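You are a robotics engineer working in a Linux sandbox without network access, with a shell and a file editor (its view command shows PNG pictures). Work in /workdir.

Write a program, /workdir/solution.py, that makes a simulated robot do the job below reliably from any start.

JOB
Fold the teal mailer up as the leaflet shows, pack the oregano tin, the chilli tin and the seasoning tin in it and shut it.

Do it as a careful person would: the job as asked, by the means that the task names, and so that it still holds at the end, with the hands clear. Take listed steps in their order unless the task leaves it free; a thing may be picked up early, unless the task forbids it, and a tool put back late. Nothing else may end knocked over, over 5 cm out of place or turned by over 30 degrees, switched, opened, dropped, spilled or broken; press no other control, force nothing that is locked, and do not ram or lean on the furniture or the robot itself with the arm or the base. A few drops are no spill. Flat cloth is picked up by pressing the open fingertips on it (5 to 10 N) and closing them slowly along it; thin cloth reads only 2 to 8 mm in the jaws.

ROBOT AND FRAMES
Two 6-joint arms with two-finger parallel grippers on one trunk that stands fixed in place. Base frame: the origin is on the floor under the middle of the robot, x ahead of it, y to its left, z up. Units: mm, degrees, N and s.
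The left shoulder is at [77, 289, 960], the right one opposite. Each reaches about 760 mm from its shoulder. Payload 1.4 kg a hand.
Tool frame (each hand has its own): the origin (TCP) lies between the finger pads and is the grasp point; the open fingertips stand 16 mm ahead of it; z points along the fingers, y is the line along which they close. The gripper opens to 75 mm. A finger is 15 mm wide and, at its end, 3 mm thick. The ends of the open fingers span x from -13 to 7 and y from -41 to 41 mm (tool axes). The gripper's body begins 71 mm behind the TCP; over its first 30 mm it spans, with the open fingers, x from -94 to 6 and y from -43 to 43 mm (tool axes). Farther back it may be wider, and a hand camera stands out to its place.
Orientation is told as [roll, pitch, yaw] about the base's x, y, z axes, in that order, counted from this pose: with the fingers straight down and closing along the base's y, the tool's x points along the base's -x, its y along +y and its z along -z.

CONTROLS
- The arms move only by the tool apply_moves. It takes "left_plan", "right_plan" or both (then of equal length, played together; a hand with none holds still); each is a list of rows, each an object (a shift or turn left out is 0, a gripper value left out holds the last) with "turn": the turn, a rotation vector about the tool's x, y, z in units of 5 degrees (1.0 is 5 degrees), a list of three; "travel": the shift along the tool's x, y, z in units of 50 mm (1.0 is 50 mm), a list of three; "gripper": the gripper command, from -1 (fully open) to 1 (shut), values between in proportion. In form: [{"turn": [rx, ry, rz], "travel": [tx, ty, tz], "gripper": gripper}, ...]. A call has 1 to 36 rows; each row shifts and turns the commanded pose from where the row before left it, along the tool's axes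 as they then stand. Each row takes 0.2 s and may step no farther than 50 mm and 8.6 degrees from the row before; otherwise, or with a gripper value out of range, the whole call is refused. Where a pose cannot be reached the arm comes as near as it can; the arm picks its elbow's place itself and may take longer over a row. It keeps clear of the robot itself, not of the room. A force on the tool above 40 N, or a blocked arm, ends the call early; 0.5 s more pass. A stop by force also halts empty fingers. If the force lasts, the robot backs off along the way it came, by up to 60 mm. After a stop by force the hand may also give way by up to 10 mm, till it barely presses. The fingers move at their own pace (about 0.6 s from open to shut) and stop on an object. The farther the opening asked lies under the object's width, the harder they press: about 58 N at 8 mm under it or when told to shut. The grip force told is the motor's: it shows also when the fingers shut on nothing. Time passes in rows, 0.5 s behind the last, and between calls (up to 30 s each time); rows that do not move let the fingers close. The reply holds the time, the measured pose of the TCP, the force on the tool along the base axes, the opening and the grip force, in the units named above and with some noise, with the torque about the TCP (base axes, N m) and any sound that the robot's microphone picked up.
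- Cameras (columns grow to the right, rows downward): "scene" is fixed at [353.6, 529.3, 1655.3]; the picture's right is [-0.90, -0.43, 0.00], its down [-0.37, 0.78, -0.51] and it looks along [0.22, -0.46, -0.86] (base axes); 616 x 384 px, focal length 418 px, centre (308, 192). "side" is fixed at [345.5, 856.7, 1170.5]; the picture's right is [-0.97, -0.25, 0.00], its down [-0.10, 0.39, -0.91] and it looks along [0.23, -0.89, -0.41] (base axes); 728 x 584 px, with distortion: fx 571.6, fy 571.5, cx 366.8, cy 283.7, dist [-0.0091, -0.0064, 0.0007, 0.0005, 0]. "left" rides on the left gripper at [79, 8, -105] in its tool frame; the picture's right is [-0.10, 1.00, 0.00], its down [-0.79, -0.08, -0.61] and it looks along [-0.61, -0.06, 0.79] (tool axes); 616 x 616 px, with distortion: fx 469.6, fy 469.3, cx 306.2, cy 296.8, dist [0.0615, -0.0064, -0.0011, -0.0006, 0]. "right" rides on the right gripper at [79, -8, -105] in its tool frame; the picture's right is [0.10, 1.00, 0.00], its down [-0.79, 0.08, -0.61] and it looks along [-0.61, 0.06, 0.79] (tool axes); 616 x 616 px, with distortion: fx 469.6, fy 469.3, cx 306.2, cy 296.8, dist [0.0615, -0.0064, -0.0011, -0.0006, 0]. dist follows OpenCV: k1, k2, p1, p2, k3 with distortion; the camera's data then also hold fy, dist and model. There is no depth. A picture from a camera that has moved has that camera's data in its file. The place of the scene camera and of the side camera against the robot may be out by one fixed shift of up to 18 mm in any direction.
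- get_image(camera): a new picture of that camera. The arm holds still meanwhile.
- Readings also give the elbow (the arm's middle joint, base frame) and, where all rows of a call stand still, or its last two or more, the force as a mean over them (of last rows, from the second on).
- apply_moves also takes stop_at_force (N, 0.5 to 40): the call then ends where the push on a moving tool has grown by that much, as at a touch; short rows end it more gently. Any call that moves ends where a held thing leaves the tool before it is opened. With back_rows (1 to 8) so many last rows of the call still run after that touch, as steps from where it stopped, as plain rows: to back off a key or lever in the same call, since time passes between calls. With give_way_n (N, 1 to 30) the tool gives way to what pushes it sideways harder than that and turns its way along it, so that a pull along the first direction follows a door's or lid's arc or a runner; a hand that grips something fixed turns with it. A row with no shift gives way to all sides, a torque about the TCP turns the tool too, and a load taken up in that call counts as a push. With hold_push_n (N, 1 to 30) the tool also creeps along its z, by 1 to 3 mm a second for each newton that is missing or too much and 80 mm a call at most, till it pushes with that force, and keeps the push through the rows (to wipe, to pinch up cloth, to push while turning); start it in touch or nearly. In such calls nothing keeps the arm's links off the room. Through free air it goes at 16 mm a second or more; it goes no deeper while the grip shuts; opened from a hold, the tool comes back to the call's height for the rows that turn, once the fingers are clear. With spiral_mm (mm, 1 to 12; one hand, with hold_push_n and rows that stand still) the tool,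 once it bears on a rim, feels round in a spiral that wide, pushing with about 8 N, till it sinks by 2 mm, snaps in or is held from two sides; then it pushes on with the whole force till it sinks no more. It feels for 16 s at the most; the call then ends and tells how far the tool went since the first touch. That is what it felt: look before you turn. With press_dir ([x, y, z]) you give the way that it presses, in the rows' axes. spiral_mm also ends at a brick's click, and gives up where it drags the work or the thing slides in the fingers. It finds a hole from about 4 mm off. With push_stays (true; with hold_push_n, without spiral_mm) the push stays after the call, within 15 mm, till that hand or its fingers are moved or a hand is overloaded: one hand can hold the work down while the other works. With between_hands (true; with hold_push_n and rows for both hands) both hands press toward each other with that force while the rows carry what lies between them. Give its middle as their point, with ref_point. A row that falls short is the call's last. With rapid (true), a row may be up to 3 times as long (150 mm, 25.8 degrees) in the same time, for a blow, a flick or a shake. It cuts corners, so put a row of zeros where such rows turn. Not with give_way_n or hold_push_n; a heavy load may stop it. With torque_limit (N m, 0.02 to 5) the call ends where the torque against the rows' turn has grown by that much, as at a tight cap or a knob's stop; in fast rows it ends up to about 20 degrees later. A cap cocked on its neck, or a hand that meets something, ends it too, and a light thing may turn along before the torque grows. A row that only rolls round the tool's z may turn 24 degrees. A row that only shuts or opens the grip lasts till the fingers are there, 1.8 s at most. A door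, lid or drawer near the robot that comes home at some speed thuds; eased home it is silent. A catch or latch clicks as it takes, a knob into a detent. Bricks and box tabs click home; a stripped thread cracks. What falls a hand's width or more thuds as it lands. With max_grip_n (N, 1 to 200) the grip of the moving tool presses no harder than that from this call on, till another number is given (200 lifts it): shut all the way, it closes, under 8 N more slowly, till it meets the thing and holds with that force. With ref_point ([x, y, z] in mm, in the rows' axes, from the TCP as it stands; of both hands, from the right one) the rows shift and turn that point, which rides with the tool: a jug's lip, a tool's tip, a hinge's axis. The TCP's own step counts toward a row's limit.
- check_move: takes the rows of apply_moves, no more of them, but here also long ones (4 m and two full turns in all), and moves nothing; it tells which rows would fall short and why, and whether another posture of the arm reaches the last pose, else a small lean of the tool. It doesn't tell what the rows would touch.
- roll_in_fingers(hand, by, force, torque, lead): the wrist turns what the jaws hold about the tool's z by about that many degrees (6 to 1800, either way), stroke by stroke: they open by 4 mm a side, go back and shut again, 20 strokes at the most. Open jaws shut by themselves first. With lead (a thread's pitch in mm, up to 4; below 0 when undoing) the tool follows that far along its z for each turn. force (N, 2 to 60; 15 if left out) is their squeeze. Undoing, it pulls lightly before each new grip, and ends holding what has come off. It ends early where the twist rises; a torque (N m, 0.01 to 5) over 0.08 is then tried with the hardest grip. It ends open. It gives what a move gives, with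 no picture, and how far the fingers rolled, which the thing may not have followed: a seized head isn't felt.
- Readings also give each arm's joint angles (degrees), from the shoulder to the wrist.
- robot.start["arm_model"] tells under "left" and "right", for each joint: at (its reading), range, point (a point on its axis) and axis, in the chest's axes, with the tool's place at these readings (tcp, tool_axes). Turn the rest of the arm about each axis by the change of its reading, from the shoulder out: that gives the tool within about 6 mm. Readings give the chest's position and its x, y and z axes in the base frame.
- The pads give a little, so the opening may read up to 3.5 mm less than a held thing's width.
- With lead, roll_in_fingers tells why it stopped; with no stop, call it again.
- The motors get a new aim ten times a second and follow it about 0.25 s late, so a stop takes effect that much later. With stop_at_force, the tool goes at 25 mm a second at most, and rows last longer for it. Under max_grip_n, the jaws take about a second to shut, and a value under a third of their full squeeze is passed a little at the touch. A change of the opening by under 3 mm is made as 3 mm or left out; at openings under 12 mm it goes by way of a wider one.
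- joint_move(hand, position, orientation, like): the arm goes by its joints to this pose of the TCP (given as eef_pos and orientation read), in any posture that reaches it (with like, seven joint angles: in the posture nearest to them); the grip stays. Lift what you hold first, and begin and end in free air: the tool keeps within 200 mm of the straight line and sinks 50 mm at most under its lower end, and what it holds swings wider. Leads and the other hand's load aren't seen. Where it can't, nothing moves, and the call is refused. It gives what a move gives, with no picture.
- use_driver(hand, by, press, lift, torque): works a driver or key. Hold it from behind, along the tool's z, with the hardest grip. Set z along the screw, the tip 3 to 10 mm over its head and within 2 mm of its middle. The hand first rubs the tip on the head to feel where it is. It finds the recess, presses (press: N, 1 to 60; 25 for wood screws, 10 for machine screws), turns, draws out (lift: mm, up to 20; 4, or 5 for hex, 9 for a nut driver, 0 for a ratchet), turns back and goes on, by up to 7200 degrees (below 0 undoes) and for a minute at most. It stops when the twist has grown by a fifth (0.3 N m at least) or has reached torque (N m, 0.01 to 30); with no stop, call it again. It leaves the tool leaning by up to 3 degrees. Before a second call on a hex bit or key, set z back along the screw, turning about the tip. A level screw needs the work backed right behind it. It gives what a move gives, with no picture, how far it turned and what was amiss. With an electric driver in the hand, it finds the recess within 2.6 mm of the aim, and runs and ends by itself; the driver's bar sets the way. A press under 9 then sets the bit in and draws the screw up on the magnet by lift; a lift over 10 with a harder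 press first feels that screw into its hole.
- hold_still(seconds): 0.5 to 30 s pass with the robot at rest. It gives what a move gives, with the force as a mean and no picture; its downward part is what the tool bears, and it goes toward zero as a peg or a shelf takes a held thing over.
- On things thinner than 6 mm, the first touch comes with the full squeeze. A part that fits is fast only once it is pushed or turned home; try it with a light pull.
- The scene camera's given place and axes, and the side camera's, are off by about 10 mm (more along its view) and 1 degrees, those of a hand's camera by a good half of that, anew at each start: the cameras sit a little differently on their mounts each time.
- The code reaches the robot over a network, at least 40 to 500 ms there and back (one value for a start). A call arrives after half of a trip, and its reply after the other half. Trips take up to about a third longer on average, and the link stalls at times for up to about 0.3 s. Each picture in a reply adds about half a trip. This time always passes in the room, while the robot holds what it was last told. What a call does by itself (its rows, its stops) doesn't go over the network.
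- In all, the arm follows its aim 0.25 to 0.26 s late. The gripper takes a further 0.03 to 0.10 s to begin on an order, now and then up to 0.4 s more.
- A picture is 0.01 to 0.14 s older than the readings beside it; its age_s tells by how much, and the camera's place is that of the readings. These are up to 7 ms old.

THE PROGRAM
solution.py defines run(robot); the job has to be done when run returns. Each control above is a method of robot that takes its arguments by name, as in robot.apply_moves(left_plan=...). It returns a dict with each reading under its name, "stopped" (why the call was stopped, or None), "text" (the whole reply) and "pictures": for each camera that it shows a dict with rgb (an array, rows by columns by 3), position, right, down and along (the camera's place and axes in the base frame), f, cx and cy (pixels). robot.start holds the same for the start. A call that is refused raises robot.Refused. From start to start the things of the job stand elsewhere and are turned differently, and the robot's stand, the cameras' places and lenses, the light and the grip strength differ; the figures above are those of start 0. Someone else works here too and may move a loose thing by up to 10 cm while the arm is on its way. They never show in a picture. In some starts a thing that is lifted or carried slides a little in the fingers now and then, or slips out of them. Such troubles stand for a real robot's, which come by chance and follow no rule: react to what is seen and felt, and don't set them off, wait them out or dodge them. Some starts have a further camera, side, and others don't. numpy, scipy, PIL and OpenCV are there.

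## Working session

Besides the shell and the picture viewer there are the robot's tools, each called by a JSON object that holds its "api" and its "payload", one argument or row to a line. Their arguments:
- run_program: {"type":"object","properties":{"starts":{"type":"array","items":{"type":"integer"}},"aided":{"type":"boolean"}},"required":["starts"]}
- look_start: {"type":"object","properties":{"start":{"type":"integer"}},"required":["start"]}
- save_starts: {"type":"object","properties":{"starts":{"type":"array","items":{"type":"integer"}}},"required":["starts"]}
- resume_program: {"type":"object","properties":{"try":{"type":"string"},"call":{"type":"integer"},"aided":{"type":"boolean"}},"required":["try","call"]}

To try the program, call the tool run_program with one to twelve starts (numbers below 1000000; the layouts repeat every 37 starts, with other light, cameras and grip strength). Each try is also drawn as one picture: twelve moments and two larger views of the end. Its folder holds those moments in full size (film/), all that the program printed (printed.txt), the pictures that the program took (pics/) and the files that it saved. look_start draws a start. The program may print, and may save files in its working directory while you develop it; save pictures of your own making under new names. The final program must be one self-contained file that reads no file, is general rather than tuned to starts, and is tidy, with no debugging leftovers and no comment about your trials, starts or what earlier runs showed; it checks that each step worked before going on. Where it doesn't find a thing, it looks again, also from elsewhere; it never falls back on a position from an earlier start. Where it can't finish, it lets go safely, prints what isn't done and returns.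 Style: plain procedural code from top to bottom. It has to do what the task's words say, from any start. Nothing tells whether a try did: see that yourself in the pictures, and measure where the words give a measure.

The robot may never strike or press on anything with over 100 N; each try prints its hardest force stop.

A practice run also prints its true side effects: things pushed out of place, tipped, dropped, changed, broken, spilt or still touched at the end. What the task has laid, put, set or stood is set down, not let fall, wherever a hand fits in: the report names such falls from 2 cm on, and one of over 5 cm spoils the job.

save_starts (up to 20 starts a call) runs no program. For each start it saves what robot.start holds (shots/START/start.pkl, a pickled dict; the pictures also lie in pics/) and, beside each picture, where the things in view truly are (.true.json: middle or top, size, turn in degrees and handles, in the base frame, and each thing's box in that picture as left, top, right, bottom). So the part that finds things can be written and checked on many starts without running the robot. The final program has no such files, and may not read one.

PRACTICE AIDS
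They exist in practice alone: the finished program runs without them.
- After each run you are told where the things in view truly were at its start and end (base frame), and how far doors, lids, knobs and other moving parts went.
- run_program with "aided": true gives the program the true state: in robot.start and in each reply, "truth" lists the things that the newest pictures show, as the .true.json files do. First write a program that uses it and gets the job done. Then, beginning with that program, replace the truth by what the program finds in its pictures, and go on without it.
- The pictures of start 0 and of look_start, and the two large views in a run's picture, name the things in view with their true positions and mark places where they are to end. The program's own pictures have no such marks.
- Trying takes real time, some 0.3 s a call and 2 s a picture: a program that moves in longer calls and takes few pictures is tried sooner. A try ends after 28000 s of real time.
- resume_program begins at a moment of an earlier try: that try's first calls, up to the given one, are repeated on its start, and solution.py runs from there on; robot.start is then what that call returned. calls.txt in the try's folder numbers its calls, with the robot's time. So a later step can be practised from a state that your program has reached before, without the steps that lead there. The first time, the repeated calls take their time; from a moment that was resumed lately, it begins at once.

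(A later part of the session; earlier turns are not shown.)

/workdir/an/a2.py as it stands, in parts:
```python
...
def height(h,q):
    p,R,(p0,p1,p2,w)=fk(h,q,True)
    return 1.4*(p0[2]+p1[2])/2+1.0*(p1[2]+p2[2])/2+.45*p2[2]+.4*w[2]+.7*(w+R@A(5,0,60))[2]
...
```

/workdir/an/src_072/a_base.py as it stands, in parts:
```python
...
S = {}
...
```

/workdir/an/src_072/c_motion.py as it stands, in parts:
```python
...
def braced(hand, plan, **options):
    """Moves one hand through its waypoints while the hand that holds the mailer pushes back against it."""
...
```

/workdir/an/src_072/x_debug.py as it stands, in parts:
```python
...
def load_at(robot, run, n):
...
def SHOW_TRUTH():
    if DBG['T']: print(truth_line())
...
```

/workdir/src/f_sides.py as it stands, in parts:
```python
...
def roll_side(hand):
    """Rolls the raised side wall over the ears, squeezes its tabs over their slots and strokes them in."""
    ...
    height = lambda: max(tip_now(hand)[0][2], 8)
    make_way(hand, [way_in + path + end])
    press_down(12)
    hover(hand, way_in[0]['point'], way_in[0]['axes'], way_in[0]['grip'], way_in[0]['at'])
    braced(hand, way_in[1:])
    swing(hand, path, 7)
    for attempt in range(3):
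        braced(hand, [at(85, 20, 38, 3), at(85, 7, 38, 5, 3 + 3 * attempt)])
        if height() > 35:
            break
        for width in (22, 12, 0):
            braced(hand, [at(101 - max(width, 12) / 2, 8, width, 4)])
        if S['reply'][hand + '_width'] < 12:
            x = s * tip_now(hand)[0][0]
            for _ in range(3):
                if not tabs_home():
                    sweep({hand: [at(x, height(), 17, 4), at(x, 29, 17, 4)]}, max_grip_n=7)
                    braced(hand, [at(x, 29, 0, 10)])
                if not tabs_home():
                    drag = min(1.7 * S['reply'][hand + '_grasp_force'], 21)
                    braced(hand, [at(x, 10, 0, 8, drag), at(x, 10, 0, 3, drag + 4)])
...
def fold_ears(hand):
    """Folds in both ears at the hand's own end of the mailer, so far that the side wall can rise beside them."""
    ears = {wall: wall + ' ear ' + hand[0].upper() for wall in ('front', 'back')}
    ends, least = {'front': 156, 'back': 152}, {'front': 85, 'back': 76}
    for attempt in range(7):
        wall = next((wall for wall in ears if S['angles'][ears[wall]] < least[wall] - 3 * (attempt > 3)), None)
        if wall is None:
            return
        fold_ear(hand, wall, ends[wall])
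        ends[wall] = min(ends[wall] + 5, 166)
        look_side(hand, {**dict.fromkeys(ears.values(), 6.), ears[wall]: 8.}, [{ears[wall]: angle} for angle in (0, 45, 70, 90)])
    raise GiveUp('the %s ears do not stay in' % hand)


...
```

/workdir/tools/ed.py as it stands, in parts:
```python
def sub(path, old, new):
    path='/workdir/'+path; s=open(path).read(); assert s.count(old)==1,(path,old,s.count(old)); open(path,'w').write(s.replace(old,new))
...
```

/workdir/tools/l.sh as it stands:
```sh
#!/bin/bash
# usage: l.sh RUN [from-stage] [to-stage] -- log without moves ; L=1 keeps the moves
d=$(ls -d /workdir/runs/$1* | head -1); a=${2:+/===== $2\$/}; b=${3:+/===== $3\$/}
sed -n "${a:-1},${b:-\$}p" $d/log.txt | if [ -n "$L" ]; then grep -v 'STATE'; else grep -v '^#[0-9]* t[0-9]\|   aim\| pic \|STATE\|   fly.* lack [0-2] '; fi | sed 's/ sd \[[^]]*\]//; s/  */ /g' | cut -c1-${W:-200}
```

```bash
cd /workdir && L=1 W=400 tools/l.sh 073_start113 | sed 's/ [a-z]*R[=~]-*[0-9]*//g' | cut -c1-215; cat src/a_base.py | sed -n '100,175p'
```

```text
[426.4 122.8 -83.7] {'back': np.float64(86.55060647882209), 'lid': np.float64(-0.007996094203764126), 'tuck': np.float64(0.5506403926662595), 'back ear L': np.float64(86.27613299466708), 'back ear R': np.float64(90.
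make_way left 0 [426.4 122.8 -83.7] 14.0 way 14.0 [0. 0.] roll_side
#390 t964 R[ 97. -14.7 38.3] F[ 1. 0. 12.] w8.7 g56 | M[441 113 741] y-84 t0 back=89 front=90 inL=24 lid=-2 
#391 t968 L[-164.8 -28.5 96.1] F[-1. 1. -2.] w69.8 g0 | M[441 113 741] y-84 t0 back~89 front=90 inL=24 lid~-2 outL=50 topL=57 
#392 t970 L[-165.6 -28.5 58.2] F[0. 1. 2.] w69.8 g0 R[ 94. -16.5 38.1] F[-1. -1. 12.] w8.7 g56 | M[441 113 741] y-84 t0 back~89 beL=86 feL=89 front=90 inL=24 lid~-2 outL=50 topL=57 
#393 t971 L[-97.4 -28.3 58.1] F[-2. 4. -1.] w69.8 g0 R[ 92.8 -17.4 38.4] F[-0. -1. 14.] w8.7 g56 | M[441 113 741] y-84 t0 back~89 beL=88 feL=89 front~90 inL=24 lid~-2 outL=76 topL=64 
 aim [-123.6 -22. 36. ] f 0.5 lag 1.5 [ 2.1 3. -0.5]
#394 t972 L[-91.3 -28.2 60. ] F[-1. 1. -1.] w69.8 g0 R[ 92.4 -17.8 38.3] F[ 4. -4. 14.] w8.7 g57 | M[441 113 741] y-84 t0 back~89 beL=88 feL=89 front~90 inL=25 lid~-2 outL=75 topL=65 
 aim [-118.4 -22. 39.2] f 1.3 lag 1.1 [0.7 2. 1.1]
#395 t974 L[-83.8 -28.3 63.3] F[-0. 1. -1.] w69.9 g0 R[ 92.3 -17.3 38.7] F[ 0. -0. 14.] w8.7 g56 | M[441 113 741] y-84 t0 back~89 beL=88 feL=89 front~90 inL=25 lid~-2 outL=73 topL=64 
 aim [-112.7 -22. 41.7] f 2.0 lag -0.7 [-1.2 2.3 1.5]
#396 t975 L[-79.6 -28.1 64.7] F[-1. -1. -0.] w69.9 g1 R[ 91.8 -17.4 38.4] F[ 3. -4. 13.] w8.7 g56 | M[441 113 741] y-84 t0 back~89 beL=89 feL=89 front~90 inL=24 lid~-2 outL=79 topL=59 
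 aim [-106.8 -22. 43.4] f 2.3 lag -0.2 [-0.3 2.5 0.6]
#397 t977 L[-73.2 -27.6 65.6] F[-2. 1. -1.] w69.9 g0 R[ 91.6 -17.3 38.5] F[ 4. -2. 14.] w8.7 g56 | M[441 113 741] y-84 t0 back~89 beL=89 feL=89 front~90 inL=24 lid~-2 outL=87 topL=58 
 aim [-100.8 -22. 44.2] f 2.8 lag -0.7 [-0.7 2.1 0.6]
#398 t978 L[-85.8 -23.8 55.8] F[-3. -6. 2.] w56.9 g1 R[ 92.2 -17.4 38.4] F[-1. 1. 12.] w8.7 g56 | M[441 113 741] y-84 t0 back~89 beL=88 feL=90 front=90 inL=29 lid~-2 outL=75 topL=76 
 aim [-50.8 -22. 73.2] f 3.5 lag -3.0 [8.1 3.8 6.2]
#399 t980 L[-88.3 -23.4 54. ] F[-4. 7. 4.] w54.6 g4 R[ 92.8 -17. 38.2] F[ 2. -3. 14.] w8.7 g57 | M[441 113 742] y-84 t0 back~89 beL=88 feL=91 front=90 inL=45 lid~-2 outL=73 topL=69 
 aim [-50.9 -22. 59.8] f 3.2 lag 4.8 [11.6 3. -1.7]
#400 t981 L[-87.3 -21.5 51.8] F[-8. 5. 6.] w49.9 g7 R[ 93.9 -16.6 38.2] F[ 1. -2. 15.] w8.8 g56 | M[444 112 742] y-86 t0 back~89 beL=88 feL=91 front=90 inL=76 lid~-2 outL=76 topL=44 
 aim [-54.8 -22. 47. ] f 3.9 lag 11.3 [10. 3.4 -9.1]
#401 t982 L[-76.1 -19.7 43.3] F[-1. -0. 4.] w42.1 g1 R[ 94.5 -16.6 38.2] F[ 3. -3. 16.] w8.8 g56 | M[446 111 741] y-87 t0 back~89 beL=89 feL=94 front=90 inL=67 lid~-2 outL=88 topL=60 
 aim [-61.5 -22. 36.6] f 4.3 lag 6.6 [-4.3 5.6 -7.9]
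#402 t983 L[-81.4 -21.2 27.2] F[-2. -4. 2.] w33.1 g1 R[ 94.2 -16.9 38.3] F[ 0. -3. 14.] w8.8 g57 | M[446 111 741] y-86 t0 back~89 beL=89 feL=92 front=90 inL=72 lid~-2 outL=88 topL=78 
 aim [-70.2 -22. 28.9] f 4.5 lag -2.4 [-3.6 7.4 1.5]
#403 t984 L[-87.3 -19.5 24.6] F[ 2. 5. -1.] w23.2 g1 R[ 94.4 -16.7 38.3] F[ 2. -3. 14.] w8.8 g56 | M[446 111 741] y-86 t0 back~89 beL=90 feL=91 front=90 inL=78 lid~-2 outL=89 topL=85 
 aim [-79.7 -22. 24. ] f 3.1 lag -0.7 [-2.1 6.6 -0.1]
#404 t987 L[-86.6 -25.7 3.8] F[-0. -1. 1.] w38.2 g0 R[ 95.2 -16.4 38.1] F[ 1. -4. 13.] w8.8 g56 | M[445 111 741] y-86 t0 back~89 beL=89 feL=91 front=90 inL=78 lid~-2 outL=89 topL=83 
#405 t989 L[-87.3 -25.5 4.1] F[-0. 0. -0.] w20.4 g3 R[ 96.7 -12.1 43.4] F[-1. -0. 0.] w8.7 g56 | M[446 111 742] y-86 t0 back~89 beL=90 feL=90 front=90 inL=93 lid~-2 outL=89 topL=77 stopped in row 4 (left hand): the 
#406 t990 L[-90.9 -25.7 4. ] F[-0. -0. 0.] w10.9 g4 R[ 97.5 -11.9 43.2] F[ 0. 1. -1.] w8.7 g56 | M[446 110 742] y-86 t0 back~89 beL=90 feL=90 front=90 inL=109 lid~-2 outL=90 topL=69 stopped in row 3 (left hand): the
#407 t992 L[-92.3 -25.6 4.2] F[ 3. 4. -2.] w8.5 g37 R[ 94.1 -16.5 37.9] F[-0. -0. 15.] w8.7 g56 | M[445 110 742] y-86 t0 back~89 beL=90 feL=90 front=90 inL=110 lid~-2 outL=90 topL=70 
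#408 t994 L[-91.5 -23.4 25.1] F[-1. -2. -1.] w16.6 g0 | M[445 110 741] y-86 t0 back~89 beL=90 feL=90 front=90 inL=109 lid~-2 outL=90 topL=69 
#409 t998 L[-91.2 -23.1 25.7] F[-0. 0. 1.] w10.0 g5 R[ 94.1 -16.4 37.9] F[-0. -0. 14.] w8.7 g56 | M[445 110 742] y-86 t0 back~89 beL=90 feL=90 front=90 inL=109 lid~-2 outL=90 topL=69 
#410 t1001 L[-92.9 -26.5 3.6] F[1. 2. 9.] w8.7 g31 R[ 94. -16.4 37.7] F[ 2. -2. 14.] w8.7 g56 | M[445 110 741] y-86 t0 back~89 beL=90 feL=90 front=90 inL=100 lid~-2 outL=90 topL=81 heard: click, click
#411 t1003 L[-92.2 -25.3 5.6] F[ 0. 0. -4.] w8.7 g31 R[ 94.2 -16.4 37.7] F[ 3. -3. 17.] w8.7 g56 | M[445 110 742] y-86 t0 back~89 beL=90 feL=90 front=90 inL=100 lid~-2 outL=90 topL=81 
#412 t1005 L[-94.3 -23.9 6.5] F[0. 2. 0.] w33.8 g0 | M[445 110 741] y-86 t0 back~89 beL=90 feL=90 front=90 inL=99 lid~-2 outL=90 topL=80 
#413 t1006 L[-94. -21.7 83.8] F[-0. -0. -2.] w33.8 g0 R[ 94.1 -16.4 37.8] F[ 2. -1. 14.] w8.7 g56 | M[445 110 741] y-86 t0 back~89 beL=90 feL=90 front~90 inL=99 lid~-2 outL=90 topL=80 wL=8 
ERROR_MEAN = np.r_[np.zeros(12), 0, .04, .08, .5, .5, .1, np.zeros(12)]
ERROR_SIZE = np.r_[.4, .6, .6, 3, 2, 2, [.012] * 6, .01, .05, .1, .4, .6, .2, 25, 25, 15, .6, .8, 4, 9, 7, 9, .7, .7, .7]


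def shoulder(hand):
    return A(60, 300 * SIDE[hand], 960)


def forward(hand, q):
    """The TCP's pose at these joint angles, and a point and the axis of each joint."""
    s = SIDE[hand]
    R = Rz(-s * q[0])
    points = [shoulder(hand), shoulder(hand) + 20 * R[:, 0]]
    for angle, link in ((q[1], (0, 0, 264)), (q[2] - 90, (245, 0, 60)), (q[3], (74, 0, 0))):
        R = R @ Ry(angle)
        points.append(points[-1] + R @ link)
    T = R @ Rz(s * (q[4] - 90)) @ Rx(-s * q[5]) @ FLANGE
    axes = [-s * Z, R[:, 1], R[:, 1], R[:, 1], s * R[:, 2], -s * T[:, 2]]
    return points[-1] + T @ WRIST_TO_TCP, T, np.array(points + points[-1:]), np.array(axes)


def inverse(hand, p, R):
    """The joint angles of TCP poses, and how far they stay from the arm's limits."""
    s = SIDE[hand]
    w, U = p - R @ WRIST_TO_TCP - shoulder(hand), R @ FLANGE.T
    pan = atan(w[..., 1], w[..., 0])
    ahead = cos(pan) * U[..., 0, 0] + sin(pan) * U[..., 1, 0]
    across = cos(pan)[..., None] * U[..., 1, :] - sin(pan)[..., None] * U[..., 0, :]
    acos = lambda c: np.degrees(np.arccos(np.clip(c, -1, 1)))
    yaw, pitch, roll = 90 - acos(across[..., 0]), atan(-U[..., 2, 0], ahead), atan(-across[..., 2], across[..., 1])
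    out, up = np.hypot(w[..., 0], w[..., 1]) - 20 - 74 * cos(pitch), w[..., 2] + 74 * sin(pitch)
    upper, fore, span = 264., np.hypot(245, 60), np.hypot(out, up)
    lift = atan(out, up) - acos((upper ** 2 + span ** 2 - fore ** 2) / (2 * upper * span))
    elbow = acos((span ** 2 - upper ** 2 - fore ** 2) / (2 * upper * fore)) + atan(60, 245)
    q = np.stack([-s * pan, lift, elbow, pitch - lift - elbow + 90, 90 + s * yaw, -s * roll], -1)
    low, high = JOINT_RANGE.T + S['error'][hand][:6]
    return q, np.minimum(np.minimum(q - low, high - q).min(-1), (upper + fore - span) / 2)


def posture(hand, p, R):
    """The joint angles of a TCP pose and the torques that gravity puts on the joints there."""
    q = inverse(hand, p, R)[0]
    _, T, points, axes = forward(hand, q)
    centres = np.array([(points[1] + points[2]) / 2, (points[2] + points[3]) / 2, points[3], points[4], points[4] + T @ (5, 0, 60)])
    moments = [MASSES[k:] @ (centres[k:] - point) for k, point in zip((0, 0, 1, 2, 4, 4), points)]
    return q, np.cross(axes, moments)[:, 2] * 9.81e-3


def erring_pose(hand, q, torques, error):
    """Where an arm with these errors truly holds its TCP."""
    p, R = forward(hand, q + error[:6] + error[6:12] * (q - (30, 30, 100, 30, 90, 0)) - error[12:18] * torques)[:2]
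    tilt = turn(error[21:24])
    return shoulder(hand) + error[18:21] + tilt @ (p - shoulder(hand)), tilt @ R


def true_pose(hand, p, R):
    """Where the TCP truly is when it reads p and R."""
    q, torques = posture(hand, p, R)
    p0, R0 = forward(hand, q)[:2]
    p1, R1 = erring_pose(hand, q, torques, S['error'][hand])
    return p + p1 - p0, R1 @ R0.T @ R


def reading_for(hand, p, R):
    """What the TCP has to read in order to be at p and R."""
    aim, axes = p, R
    for _ in range(3):
        got, got_axes = true_pose(hand, aim, axes)
        aim, axes = aim + p - got, R @ got_axes.T @ axes
    return aim, axes


def reading(hand, reply=None):
    reply = reply or S['reply']
    roll, pitch, yaw = reply[hand + '_orientation']
    return A(*reply[hand + '_eef_pos']), Rz(yaw) @ Ry(pitch) @ Rx(roll) @ np.diag([-1., 1, -1])
```

```bash
cd /workdir && cat > exp/t1.py <<'E'
def run(robot):
    load_at(robot, '072_start113', 366)
    hand = 'left'; S['heard'] = ''
    roll_side(hand)
    SHOW_TRUTH()
E
tools/mk.sh exp/t1.py; sed -n '1,75p' src/b_vision.py
```

```text
# ---------------------------------------------------------------- the mailer and how it is seen

CARD = 2.9
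TABLE = 740.

def mirrored(half):
    return half + [(-x, y) for x, y in reversed(half)]

# name: (parent, a point of the crease, crease axis, outline), in the flat blank's own frame
PANELS = {
    'floor': (None, (0, 59), (-1, 0), [(98.3, -59), (98.3, 59), (-98.3, 59), (-98.3, -59)]),
    'front': ('floor', (0, -59), (-1, 0), mirrored([(4, -111.8), (8, -114.5), (11, -122), (95.6, -122), (95.6, -59)])),
    'back': ('floor', (0, 59), (1, 0), mirrored([(95.6, 59), (95.6, 122)])),
    'lid': ('back', (0, 122), (1, 0), mirrored([(87, 122), (87, 236.2)])),
    'tuck': ('lid', (0, 236.2), (1, 0), mirrored([(82, 236.2), (82, 272), (79.5, 282), (72, 289.5), (62, 292)])),
}
for _side, _s in (('R', 1), ('L', -1)):
    for _name, _parent, _x, _outline in (
            ('front ear', 'front', 95, [(95, -120), (125, -118), (150, -104), (150, -64), (148, -62), (95, -62)]),
            ('back ear', 'back', 95, [(95, 62), (148, 62), (150, 64), (150, 104), (125, 118), (95, 120)]),
            ('outer', 'floor', 98.3, [(98.3, -60.5), (161.4, -60.5), (161.4, 60.5), (98.3, 60.5)]),
            ('top', 'outer ' + _side, 161.4, [(161.4, -56.5), (168, -56.5), (168, 56.5), (161.4, 56.5)]),
            ('inner', 'top ' + _side, 168, [(168, -56.3), (229.5, -53.5), (229.5, 53.5), (168, 56.3)]),
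            ('wing', 'lid', 87, [(87, 124), (100, 127.5), (110, 133), (120, 142), (130, 155), (140.5, 173),
                                 (140.5, 210.5), (87, 229)])):
        PANELS[_name + ' ' + _side] = (_parent, (_s * _x, 0), (0, -_s), [(_s * x, y) for x, y in _outline][::_s])
SLOTS = [[(x - 2.2, y - 12), (x - 2.2, y + 12), (x + 2.2, y + 12), (x + 2.2, y - 12)]
         for x in (-91.7, 91.7) for y in (-31, 31)]


def edge_samples(name, spacing=5.):
    """Points along a panel's rim, their outward normals, and whether the rim is cut there or a crease."""
    others = [np.float32(v[3]) for k, v in PANELS.items() if k == PANELS[name][0] or v[0] == name]
    points, normals, cut = [], [], []
    for loop in [PANELS[name][3]] + (SLOTS if name == 'floor' else []):
        for a, b in zip(np.array(loop, float), np.roll(np.array(loop, float), -1, 0)):
            count = max(1, int(np.linalg.norm(b - a) / spacing))
            normal = unit([b[1] - a[1], a[0] - b[0]])
            for k in range(count):
                p = a + (b - a) * (k + .5) / count
                points.append([*p, 0])
                normals.append([*normal, 0])
                cut.append(all(cv2.pointPolygonTest(o, tuple(p + .4 * normal), False) < 0 for o in others))
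    return np.array(points), np.array(normals), np.array(cut)


def face_samples(name):
    """Points all over a panel."""
    outline = np.float32(PANELS[name][3])
    low, high = outline.min(0), outline.max(0)
    inner = [(x, y, 0) for x in np.arange(low[0] + 3, high[0], 7.) for y in np.arange(low[1] + 3, high[1], 7.)
             if cv2.pointPolygonTest(outline, (float(x), float(y)), False) > 0]
    return np.r_[inner, EDGES[name][0]]


EDGES = {name: edge_samples(name) for name in PANELS}
FACES = {name: face_samples(name) for name in PANELS}


def panel_poses(angles):
    """Each panel's turn and shift, from its middle plane in the flat blank to the mailer's frame."""
    poses = {None: (np.eye(3), A(0, 0, CARD / 2))}
    for name, (parent, point, axis, _) in PANELS.items():
        R, t = poses[parent]
        fold = turn(A(*axis, 0) * angles.get(name, 0.))
        poses[name] = (R @ fold, t + R @ (A(*point, 0) - fold @ A(*point, 0)))
    del poses[None]
    return poses


def pixels(pic, P):
    """Pixels of points given in the camera's axes."""
    z = np.maximum(P[..., 2], 1.)
```

{"api": "resume_program", "payload": {
  "try": "072_start113",
  "call": 366,
  "aided": true
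}}

```text
start 113: the program ran to its end; ended at 952 s after 19 calls; force stops 0; side effects: gift right side is still touched; gift right inner is still touched; gift left inner is still touched; picture: runs/074_start113/film.png
truly, at the start (base frame, mm): teal mailer middle [377.0, 174.0, 741.0], turned -46.0 degrees; oregano tin middle [476.0, -320.0, 753.0], turned -40.0 degrees; teal mailer inside top [380.0, 177.0, 743.0], turned -46.0 degrees; chilli tin middle [533.0, -267.0, 753.0], turned -57.0 degrees; seasoning tin middle [590.0, -213.0, 753.0], turned -43.0 degrees; teal mailer front wall middle [313.0, 111.0, 741.0], turned to 0.0 degrees (shut 90.0, open 0.0); teal mailer right front ear middle [398.0, 25.0, 741.0], turned to -0.0 degrees (shut 90.0, open 0.0); teal mailer left front ear middle [229.0, 199.0, 741.0], turned to -0.0 degrees (shut 90.0, open 0.0); teal mailer right outer wall middle [468.0, 81.0, 741.0], turned to -0.0 degrees (shut 90.0, open 0.0); teal mailer left outer wall middle [286.0, 267.0, 741.0], turned to -0.0 degrees (shut 90.0, open 0.0); teal mailer right wall top middle [492.0, 56.0, 741.0], turned to 0.0 degrees (shut 90.0, open 0.0); teal mailer left wall top middle [262.0, 292.0, 741.0], turned to 0.0 degrees (shut 90.0, open 0.0); teal mailer right inner wall middle [516.0, 32.0, 741.0], turned to 0.0 degrees (shut 90.0, open 0.0); teal mailer back wall middle [442.0, 238.0, 741.0], turned to -0.0 degrees (shut 90.0, open 0.0); teal mailer left inner wall middle [238.0, 317.0, 741.0], turned to 0.0 degrees (shut 90.0, open 0.0); teal mailer right back ear middle [526.0, 150.0, 741.0], turned to 0.0 degrees (shut 90.0, open 0.0)
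truly, at the end (base frame, mm): teal mailer middle [441.0, 114.0, 741.0], turned -84.0 degrees; oregano tin middle [476.0, -320.0, 753.0], turned -40.0 degrees; teal mailer inside top [445.0, 115.0, 743.0], turned -84.0 degrees; chilli tin middle [533.0, -267.0, 753.0], turned -57.0 degrees; seasoning tin middle [590.0, -213.0, 753.0], turned -43.0 degrees; teal mailer right front ear middle [418.0, 16.0, 772.0], turned to 89.8 degrees (shut 90.0, open 0.0); teal mailer right wall top middle [451.0, 20.0, 805.0], turned to 83.0 degrees (shut 90.0, open 0.0); teal mailer right inner wall middle [450.0, 23.0, 774.0], turned to 97.4 degrees (shut 90.0, open 0.0); teal mailer right outer wall middle [451.0, 17.0, 773.0], turned to 90.3 degrees (shut 90.0, open 0.0); teal mailer left inner wall middle [430.0, 209.0, 815.0], turned to 26.0 degrees (shut 90.0, open 0.0); teal mailer left wall top middle [427.0, 239.0, 800.0], turned to 68.2 degrees (shut 90.0, open 0.0); teal mailer right back ear middle [484.0, 23.0, 772.0], turned to 89.8 degrees (shut 90.0, open 0.0); teal mailer left front ear middle [398.0, 205.0, 772.0], turned to 89.3 degrees (shut 90.0, open 0.0); teal mailer left outer wall middle [428.0, 227.0, 770.0], turned to 62.1 degrees (shut 90.0, open 0.0); teal mailer left back ear middle [463.0, 213.0, 772.0], turned to 87.0 degrees (shut 90.0, open 0.0); teal mailer front wall middle [382.0, 108.0, 773.0], turned to 90.1 degrees (shut 90.0, open 0.0)
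truly, parts that move: teal mailer front wall turns from 90 (shut) to 0 (open) degrees: 0 at the start, -0.1 to 144.4 on the way, 90.1 at the end; teal mailer right front ear turns from 90 (shut) to 0 (open) degrees: -0 at the start, -22.3 to 169.6 on the way, 89.8 at the end; teal mailer left front ear turns from 90 (shut) to 0 (open) degrees: -0 at the start, -22.3 to 170.3 on the way, 89.3 at the end; teal mailer right outer wall turns from 90 (shut) to 0 (open) degrees: -0 at the start, -0 to 90.7 on the way, 90.3 at the end; teal mailer left outer wall turns from 90 (shut) to 0 (open) degrees: -0 at the start, -0 to 90.4 on the way, 62.1 at the end; teal mailer right wall top turns from 90 (shut) to 0 (open) degrees: 0 at the start, 0 to 98.6 on the way, 83 at the end; teal mailer left wall top turns from 90 (shut) to 0 (open) degrees: 0 at the start, 0 to 98.3 on the way, 68.2 at the end; teal mailer right inner wall turns from 90 (shut) to 0 (open) degrees: 0 at the start, 0 to 110.6 on the way, 97.4 at the end
M[441 114 741] y-84 t0 back~88 beL=87 beR=90 feL=89 feR=90 front=90 inL=26 inR=97 lid~-4 outL=62 outR=90 topL=68 topR=83
```

```bash
cd /workdir && L=1 W=400 tools/l.sh 074_start113 | sed 's/ [a-z]*R[=~]-*[0-9]*//g' | grep -v " aim" | cut -c1-215
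```

```text
make_way left 0 [422.5 125.2 -80.9] 14.0 way 14.0 [0. 0.] roll_side
#367 t923 R[ 93.8 -18.7 38.1] F[ 0. -0. 13.] w8.7 g56 | M[432 120 741] y-81 t0 back=88 front=90 lid=-4 
#368 t928 L[-257.2 -22.9 69.9] F[ 4. -7. 2.] w0.0 g37 | M[432 120 741] y-81 t0 back=88 front=90 lid=-4 
#369 t930 L[-204.2 -25.1 36.8] F[-3. 4. -3.] w0.0 g38 R[ 94. -18.7 38.1] F[ 0. -2. 13.] w8.7 g56 | M[432 120 741] y-81 t0 back=88 front=90 lid~-4 outL=32 
#370 t931 L[-197.5 -24.3 55.2] F[-1. 0. -2.] w0.0 g38 R[ 93.3 -19. 39. ] F[-2. 4. 13.] w8.7 g56 | M[432 120 742] y-81 t0 back~88 feL=101 front=90 lid~-4 outL=32 
#371 t933 L[-177.5 -22.7 81.1] F[ 2. -2. 0.] w0.0 g38 R[ 93.4 -19. 38.6] F[ 1. -0. 13.] w8.7 g56 | M[432 120 742] y-81 t0 back~88 feL=101 front=90 lid~-4 outL=45 topL=2 
#372 t934 L[-165.1 -23.3 86.9] F[-5. 6. -1.] w30.0 g0 R[ 93.1 -18.9 38.4] F[ 6. -5. 13.] w8.7 g56 | M[432 120 742] y-81 t0 back~88 feL=101 front=90 inL=2 lid~-4 outL=58 topL=3 
#373 t936 L[-148.1 -25.2 83.6] F[-2. 1. -1.] w59.8 g0 R[ 93.1 -18.7 38.6] F[ 2. -2. 14.] w8.7 g56 | M[432 120 742] y-81 t0 back~88 beL=88 feL=101 front=90 inL=3 lid~-4 outL=72 topL=4 
#374 t937 L[-117.5 -26.4 85.6] F[-2. 2. -1.] w59.8 g0 R[ 92.9 -18.8 38.6] F[ 0. -1. 11.] w8.7 g56 | M[432 120 742] y-81 t0 back~88 beL=89 feL=101 front~90 inL=4 lid~-4 outL=88 topL=4 
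#375 t938 L[-94.2 -26.9 81.2] F[-3. 4. 2.] w47.9 g0 R[ 93.3 -18.5 38.5] F[-0. -1. 12.] w8.7 g56 | M[432 120 742] y-81 t0 back~88 beL=90 feL=101 front~90 inL=13 lid~-4 outL=90 topL=22 
#376 t939 L[-86.8 -26.3 70.1] F[-2. 0. 0.] w56.7 g0 R[ 93.6 -19.2 38.2] F[ 3. -4. 13.] w8.7 g56 | M[432 120 741] y-81 t0 back~88 beL=90 feL=101 front~90 inL=13 lid~-4 outL=90 topL=49 
#377 t940 L[-82.7 -25.9 61.5] F[-3. -2. 1.] w56.7 g0 R[ 93. -18.8 38.5] F[ 3. -2. 13.] w8.7 g56 | M[432 120 741] y-81 t0 back~88 beL=90 feL=101 front=90 inL=12 lid~-4 outL=90 topL=71 
#378 t942 L[-79.2 -25.3 53.2] F[-1. 0. 2.] w53.7 g0 R[ 92.9 -18.6 38.7] F[-1. 1. 15.] w8.7 g56 | M[432 120 741] y-81 t0 back~88 beL=90 feL=101 front=90 inL=10 lid~-4 outL=90 topL=90 
#379 t943 L[-80.1 -19.4 49.9] F[-4. -2. 3.] w48.8 g1 R[ 94.6 -18.1 38.4] F[-1. -0. 15.] w8.7 g56 | M[434 120 742] y-82 t0 back~88 beL=89 feL=96 front=90 inL=12 lid~-4 outL=88 topL=98 
#380 t944 L[-79.8 -10. 48.2] F[-4. 2. 4.] w42.0 g1 R[ 96. -17.8 38.3] F[ 2. -3. 16.] w8.7 g56 | M[437 118 743] y-84 t1 back~88 beL=89 feL=93 front=90 inL=23 lid~-4 outL=88 topL=98 
#381 t945 L[-79.8 -5.6 48.2] F[-3. -1. 7.] w33.3 g1 R[ 96.5 -17.7 38.3] F[ 1. -3. 16.] w8.8 g56 | M[439 117 744] y-85 t1 back~88 beL=89 feL=91 front=90 inL=31 lid~-4 outL=88 topL=98 
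#382 t947 L[-82.9 -2.8 45.3] F[-4. 1. 6.] w23.6 g1 R[ 96.8 -17.2 38.7] F[ 0. -2. 15.] w8.8 g55 | M[440 117 743] y-85 t1 back~88 beL=90 feL=90 front=90 inL=47 lid~-4 outL=89 topL=98 
#383 t949 L[-78.6 14.7 36.9] F[-6. -2. 8.] w38.7 g1 R[101.1 -15.1 38.1] F[ 1. -2. 13.] w8.8 g56 | M[446 112 742] y-87 t0 back~88 beL=89 feL=90 front~90 inL=44 lid~-4 outL=89 topL=98 
#384 t951 L[-82. -3.2 43.2] F[ 2. 3. -1.] w33.8 g0 | M[442 113 741] y-85 t0 back~88 beL=89 feL=90 front=90 inL=42 lid~-4 outL=89 topL=98 
#385 t952 L[-95.7 -25.4 82.4] F[-0. 2. -2.] w33.8 g0 R[ 99.2 -15.5 38.4] F[ 1. -1. 14.] w8.8 g57 | M[441 114 741] y-84 t0 back~88 beL=87 feL=89 front=90 inL=26 lid~-4 outL=62 topL=68 
```

```bash
cd /workdir && cat > /tmp/k3.py <<'E'
import re,glob,sys
for d in sorted(glob.glob('/workdir/runs/0[5-7]*_start*')):
    try: L=[l for l in open(d+'/log.txt').read().split('\n')]
    except: continue
    n=0
    for i,l in enumerate(L):
        if l.endswith('roll_side'):
            s=l.split()[1][0].upper()
            k=next(j for j in range(i+1,len(L)) if L[j].startswith('make_way') or L[j].startswith('OK') or j==len(L)-1)
            seg=L[i:k]; a=[j for j,x in enumerate(seg) if x.startswith('   aim')]
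            if not a or a[-1]+1>=len(seg): continue
            x=seg[a[-1]+1]
            m=re.search(s+r'\[([^]]*)\] F\[([^]]*)\] (w\S+ g\S+)',x)
            if m and float(m[1].split()[2])>14 and n<2:
                n+=1
                g=lambda n:(re.search(r' %s.-?\d+'%n,x) or [''])[0]
                print(d[14:],s,x.split()[0],m[1],'|',m[2],m[3],*[g(n) for n in ('back','front','be'+s,'fe'+s,'out'+s,'top'+s,'in'+s)],'CLICK'*any('click' in y for y in seg))
E
python3 /tmp/k3.py
```

```text
066_start33 R #284  81.3 -20.3  43.7 |  5. -2. 16. w35.7 g39  back=69  front=89  beR=90  feR=90  outR=90  topR=18  inR=110 
066_start33 R #529 74.8  1.3 62.9 |  1.  1. 19. w38.4 g1  back=80  front=89  beR=90  feR=90  outR=90  topR=34  inR=73 
067_start57 R #670  77.6 -17.9  62.1 | -2.  0. 21. w37.8 g2  back=83  front=91  beR=91  feR=93  outR=90  topR=39  inR=71 
067_start57 R #698  83.7 -15.8  61.2 | -1. -0. 19. w38.5 g1  back=83  front=91  beR=88  feR=93  outR=84  topR=39  inR=71 
072_start113 L #383 -79.   13.6  37.1 | -7. -4. 10. w38.5 g2        
072_start113 L #461 -73.5 -21.7  47.2 | -7. -4. 29. w44.9 g44        
074_start113 L #383 -78.6  14.7  36.9 | -6. -2.  8. w38.7 g1  back~88  front~90  beL=89  feL=90  outL=89  topL=98  inL=44 
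```

```bash
cd /workdir && cat > /tmp/e.py <<'E'
exec(open('/workdir/tools/ed.py').read())
sub('src/f_sides.py',"""        if height() > 35:
            break
        for width in (22, 12, 0):
            braced(hand, [at(101 - max(width, 12) / 2, 8, width, 4)])
""","""        if height() > 43:
            break
        z = height()
        for width in (22, 12, 0):
            braced(hand, [at(101 - max(width, 12) / 2, z, width, 4)])
""")
sub('src/f_sides.py',"{'front': 156, 'back': 152}","{'front': 152, 'back': 152}")
E
python3 /tmp/e.py; tools/mk.sh exp/t1.py
```

```text
(no output)
```

{"api": "resume_program", "payload": {
  "try": "072_start113",
  "call": 366,
  "aided": true
}}

```text
start 113: the program ran to its end; ended at 969 s after 26 calls; force stops 0; side effects: gift right side is still touched; gift right inner is still touched; picture: runs/075_start113/film.png
truly, at the start (base frame, mm): teal mailer middle [377.0, 174.0, 741.0], turned -46.0 degrees; oregano tin middle [476.0, -320.0, 753.0], turned -40.0 degrees; teal mailer inside top [380.0, 177.0, 743.0], turned -46.0 degrees; chilli tin middle [533.0, -267.0, 753.0], turned -57.0 degrees; seasoning tin middle [590.0, -213.0, 753.0], turned -43.0 degrees; teal mailer front wall middle [313.0, 111.0, 741.0], turned to 0.0 degrees (shut 90.0, open 0.0); teal mailer right front ear middle [398.0, 25.0, 741.0], turned to -0.0 degrees (shut 90.0, open 0.0); teal mailer left front ear middle [229.0, 199.0, 741.0], turned to -0.0 degrees (shut 90.0, open 0.0); teal mailer right outer wall middle [468.0, 81.0, 741.0], turned to -0.0 degrees (shut 90.0, open 0.0); teal mailer left outer wall middle [286.0, 267.0, 741.0], turned to -0.0 degrees (shut 90.0, open 0.0); teal mailer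 right wall top middle [492.0, 56.0, 741.0], turned to 0.0 degrees (shut 90.0, open 0.0); teal mailer left wall top middle [262.0, 292.0, 741.0], turned to 0.0 degrees (shut 90.0, open 0.0); teal mailer right inner wall middle [516.0, 32.0, 741.0], turned to 0.0 degrees (shut 90.0, open 0.0); teal mailer back wall middle [442.0, 238.0, 741.0], turned to -0.0 degrees (shut 90.0, open 0.0); teal mailer left inner wall middle [238.0, 317.0, 741.0], turned to 0.0 degrees (shut 90.0, open 0.0); teal mailer right back ear middle [526.0, 150.0, 741.0], turned to 0.0 degrees (shut 90.0, open 0.0)
truly, at the end (base frame, mm): teal mailer middle [437.0, 119.0, 741.0], turned -82.0 degrees; oregano tin middle [476.0, -320.0, 753.0], turned -40.0 degrees; teal mailer inside top [441.0, 120.0, 743.0], turned -82.0 degrees; chilli tin middle [533.0, -267.0, 753.0], turned -57.0 degrees; seasoning tin middle [590.0, -213.0, 753.0], turned -43.0 degrees; teal mailer right front ear middle [418.0, 21.0, 772.0], turned to 89.6 degrees (shut 90.0, open 0.0); teal mailer right wall top middle [450.0, 26.0, 805.0], turned to 82.9 degrees (shut 90.0, open 0.0); teal mailer right inner wall middle [450.0, 29.0, 774.0], turned to 97.5 degrees (shut 90.0, open 0.0); teal mailer right outer wall middle [450.0, 22.0, 773.0], turned to 89.9 degrees (shut 90.0, open 0.0); teal mailer left wall top middle [423.0, 214.0, 805.0], turned to 80.8 degrees (shut 90.0, open 0.0); teal mailer right back ear middle [483.0, 30.0, 772.0], turned to 89.6 degrees (shut 90.0, open 0.0); teal mailer left front ear middle [391.0, 209.0, 772.0], turned to 89.5 degrees (shut 90.0, open 0.0); teal mailer left inner wall middle [424.0, 210.0, 775.0], turned to 98.5 degrees (shut 90.0, open 0.0); teal mailer left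 outer wall middle [423.0, 217.0, 773.0], turned to 89.6 degrees (shut 90.0, open 0.0); teal mailer left back ear middle [456.0, 218.0, 772.0], turned to 89.5 degrees (shut 90.0, open 0.0); teal mailer front wall middle [378.0, 111.0, 773.0], turned to 90.1 degrees (shut 90.0, open 0.0)
truly, parts that move: teal mailer front wall turns from 90 (shut) to 0 (open) degrees: 0 at the start, 0 to 90.1 on the way, 90.1 at the end; teal mailer right front ear turns from 90 (shut) to 0 (open) degrees: -0 at the start, -0 to 90 on the way, 89.6 at the end; teal mailer left front ear turns from 90 (shut) to 0 (open) degrees: -0 at the start, -0 to 100.7 on the way, 89.5 at the end; teal mailer right outer wall turns from 90 (shut) to 0 (open) degrees: -0 at the start, -0 to 90.4 on the way, 89.9 at the end; teal mailer left outer wall turns from 90 (shut) to 0 (open) degrees: -0 at the start, -0 to 90.4 on the way, 89.6 at the end; teal mailer right wall top turns from 90 (shut) to 0 (open) degrees: 0 at the start, 0 to 83.2 on the way, 82.9 at the end; teal mailer left wall top turns from 90 (shut) to 0 (open) degrees: 0 at the start, 0 to 98.2 on the way, 80.8 at the end; teal mailer right inner wall turns from 90 (shut) to 0 (open) degrees: 0 at the start, 0 to 98 on the way, 97.5 at the end
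M[437 119 741] y-82 t0 back~88 beL=90 beR=90 feL=90 feR=90 front=90 inL=98 inR=98 lid~-4 outL=90 outR=90 topL=81 topR=83
```

```bash
cd /workdir && L=1 W=400 tools/l.sh 075_start113 | sed 's/ [a-z]*R[=~]-*[0-9]*//g' | grep -v " aim" | cut -c1-215 | tail -n +13
```

```text
#378 t941 L[-78.5 -24.7 53.9] F[-1. 3. 2.] w53.7 g0 R[ 93.2 -18.5 38.4] F[-1. -0. 14.] w8.7 g56 | M[432 120 741] y-81 t0 back~88 beL=90 feL=101 front=90 inL=10 lid~-4 outL=90 topL=90 
#379 t943 L[-79.6 -19. 50.8] F[-4. -4. 4.] w48.8 g1 R[ 94.2 -18.8 38. ] F[ 5. -4. 14.] w8.7 g56 | M[433 120 742] y-82 t0 back~88 beL=89 feL=95 front=90 inL=12 lid~-4 outL=88 topL=98 
#380 t944 L[-79.1 -10.8 49. ] F[-5. -0. 4.] w42.0 g1 R[ 95.4 -18. 38.2] F[ 2. -3. 17.] w8.8 g56 | M[437 118 743] y-84 t1 back~88 beL=89 feL=93 front=90 inL=22 lid~-4 outL=88 topL=98 
#381 t945 L[-81.1 -5.4 47.8] F[-4. 0. 6.] w33.1 g1 R[ 96.5 -17.6 38.4] F[ 1. -2. 15.] w8.8 g56 | M[439 118 744] y-84 t1 back~88 beL=89 feL=92 front=90 inL=35 lid~-4 outL=89 topL=98 
#382 t947 L[-81.5 2.2 47.1] F[-1. 0. -0.] w23.7 g3 R[100. -11. 44.4] F[-0. 0. 0.] w8.7 g56 | M[444 117 744] y-85 t1 back~88 beL=90 feL=91 front=90 inL=46 lid~-4 outL=89 topL=98 stopped in row 2 (left hand): the held
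#383 t950 L[-82.7 -22.5 6.7] F[1. 0. 0.] w37.8 g0 R[ 94.4 -16.8 37.9] F[ 1. -0. 13.] w8.7 g56 | M[437 119 741] y-83 t0 back~88 beL=90 feL=90 front=90 inL=60 lid~-4 outL=89 topL=98 
#384 t951 L[-85.8 -22.6 6.9] F[ 2. 1. -1.] w22.9 g6 R[ 94.5 -16.7 37.9] F[ 2. -0. 14.] w8.7 g56 | M[437 119 742] y-82 t0 back~88 beL=90 feL=90 front=90 inL=84 lid~-4 outL=89 topL=83 
#385 t953 L[-89.4 -21.5 7. ] F[-1. -0. 0.] w11.8 g4 R[ 98.6 -10.9 43.5] F[-0. 1. -1.] w8.7 g55 | M[439 118 742] y-82 t0 back~88 beL=90 feL=90 front=90 inL=108 lid~-4 outL=90 topL=70 stopped in row 4 (left hand): the
#386 t955 L[-91.9 -22.9 6.9] F[ 1. -0. -0.] w8.5 g42 R[ 94.1 -16.4 37.5] F[ 7. -2. 16.] w8.7 g56 | M[437 118 742] y-82 t0 back~88 beL=90 feL=90 front=90 inL=111 lid~-4 outL=90 topL=69 
#387 t957 L[-92.5 -25.6 25.1] F[-1. -0. -1.] w17.6 g0 | M[437 118 741] y-82 t0 back~88 beL=90 feL=90 front=90 inL=108 lid~-4 outL=90 topL=70 
#388 t960 L[-91.9 -25.8 26.2] F[-0. 0. 0.] w9.2 g9 R[ 93.5 -16.2 37.8] F[ 2. -0. 13.] w8.7 g56 | M[437 119 742] y-82 t0 back~88 beL=90 feL=90 front=90 inL=111 lid~-4 outL=90 topL=69 
#389 t964 L[-93.6 -26.7 6.2] F[ 0. 0. 14.] w9.2 g10 R[ 93.5 -16.2 37.7] F[ 2. 0. 14.] w8.7 g56 | M[437 119 741] y-82 t0 back~88 beL=90 feL=90 front=90 inL=100 lid~-4 outL=90 topL=81 heard: click, click
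#390 t966 L[-92.8 -24.9 8.8] F[-2. -6. -1.] w9.2 g10 R[ 93.5 -16.1 37.8] F[ 5. -1. 17.] w8.7 g56 | M[437 119 742] y-82 t1 back~88 beL=90 feL=90 front=90 inL=100 lid~-4 outL=90 topL=81 
#391 t967 L[-93.4 -23.4 8.8] F[1. 1. 0.] w34.2 g0 | M[437 119 741] y-82 t0 back~88 beL=90 feL=90 front=90 inL=98 lid~-4 outL=90 topL=81 
#392 t969 L[-95.7 -25. 80.6] F[ 0. 1. -2.] w34.2 g0 R[ 93.5 -16.1 37.8] F[ 2. 0. 15.] w8.7 g56 | M[437 119 741] y-82 t0 back~88 beL=90 feL=90 front=90 inL=98 lid~-4 outL=90 topL=81 
```

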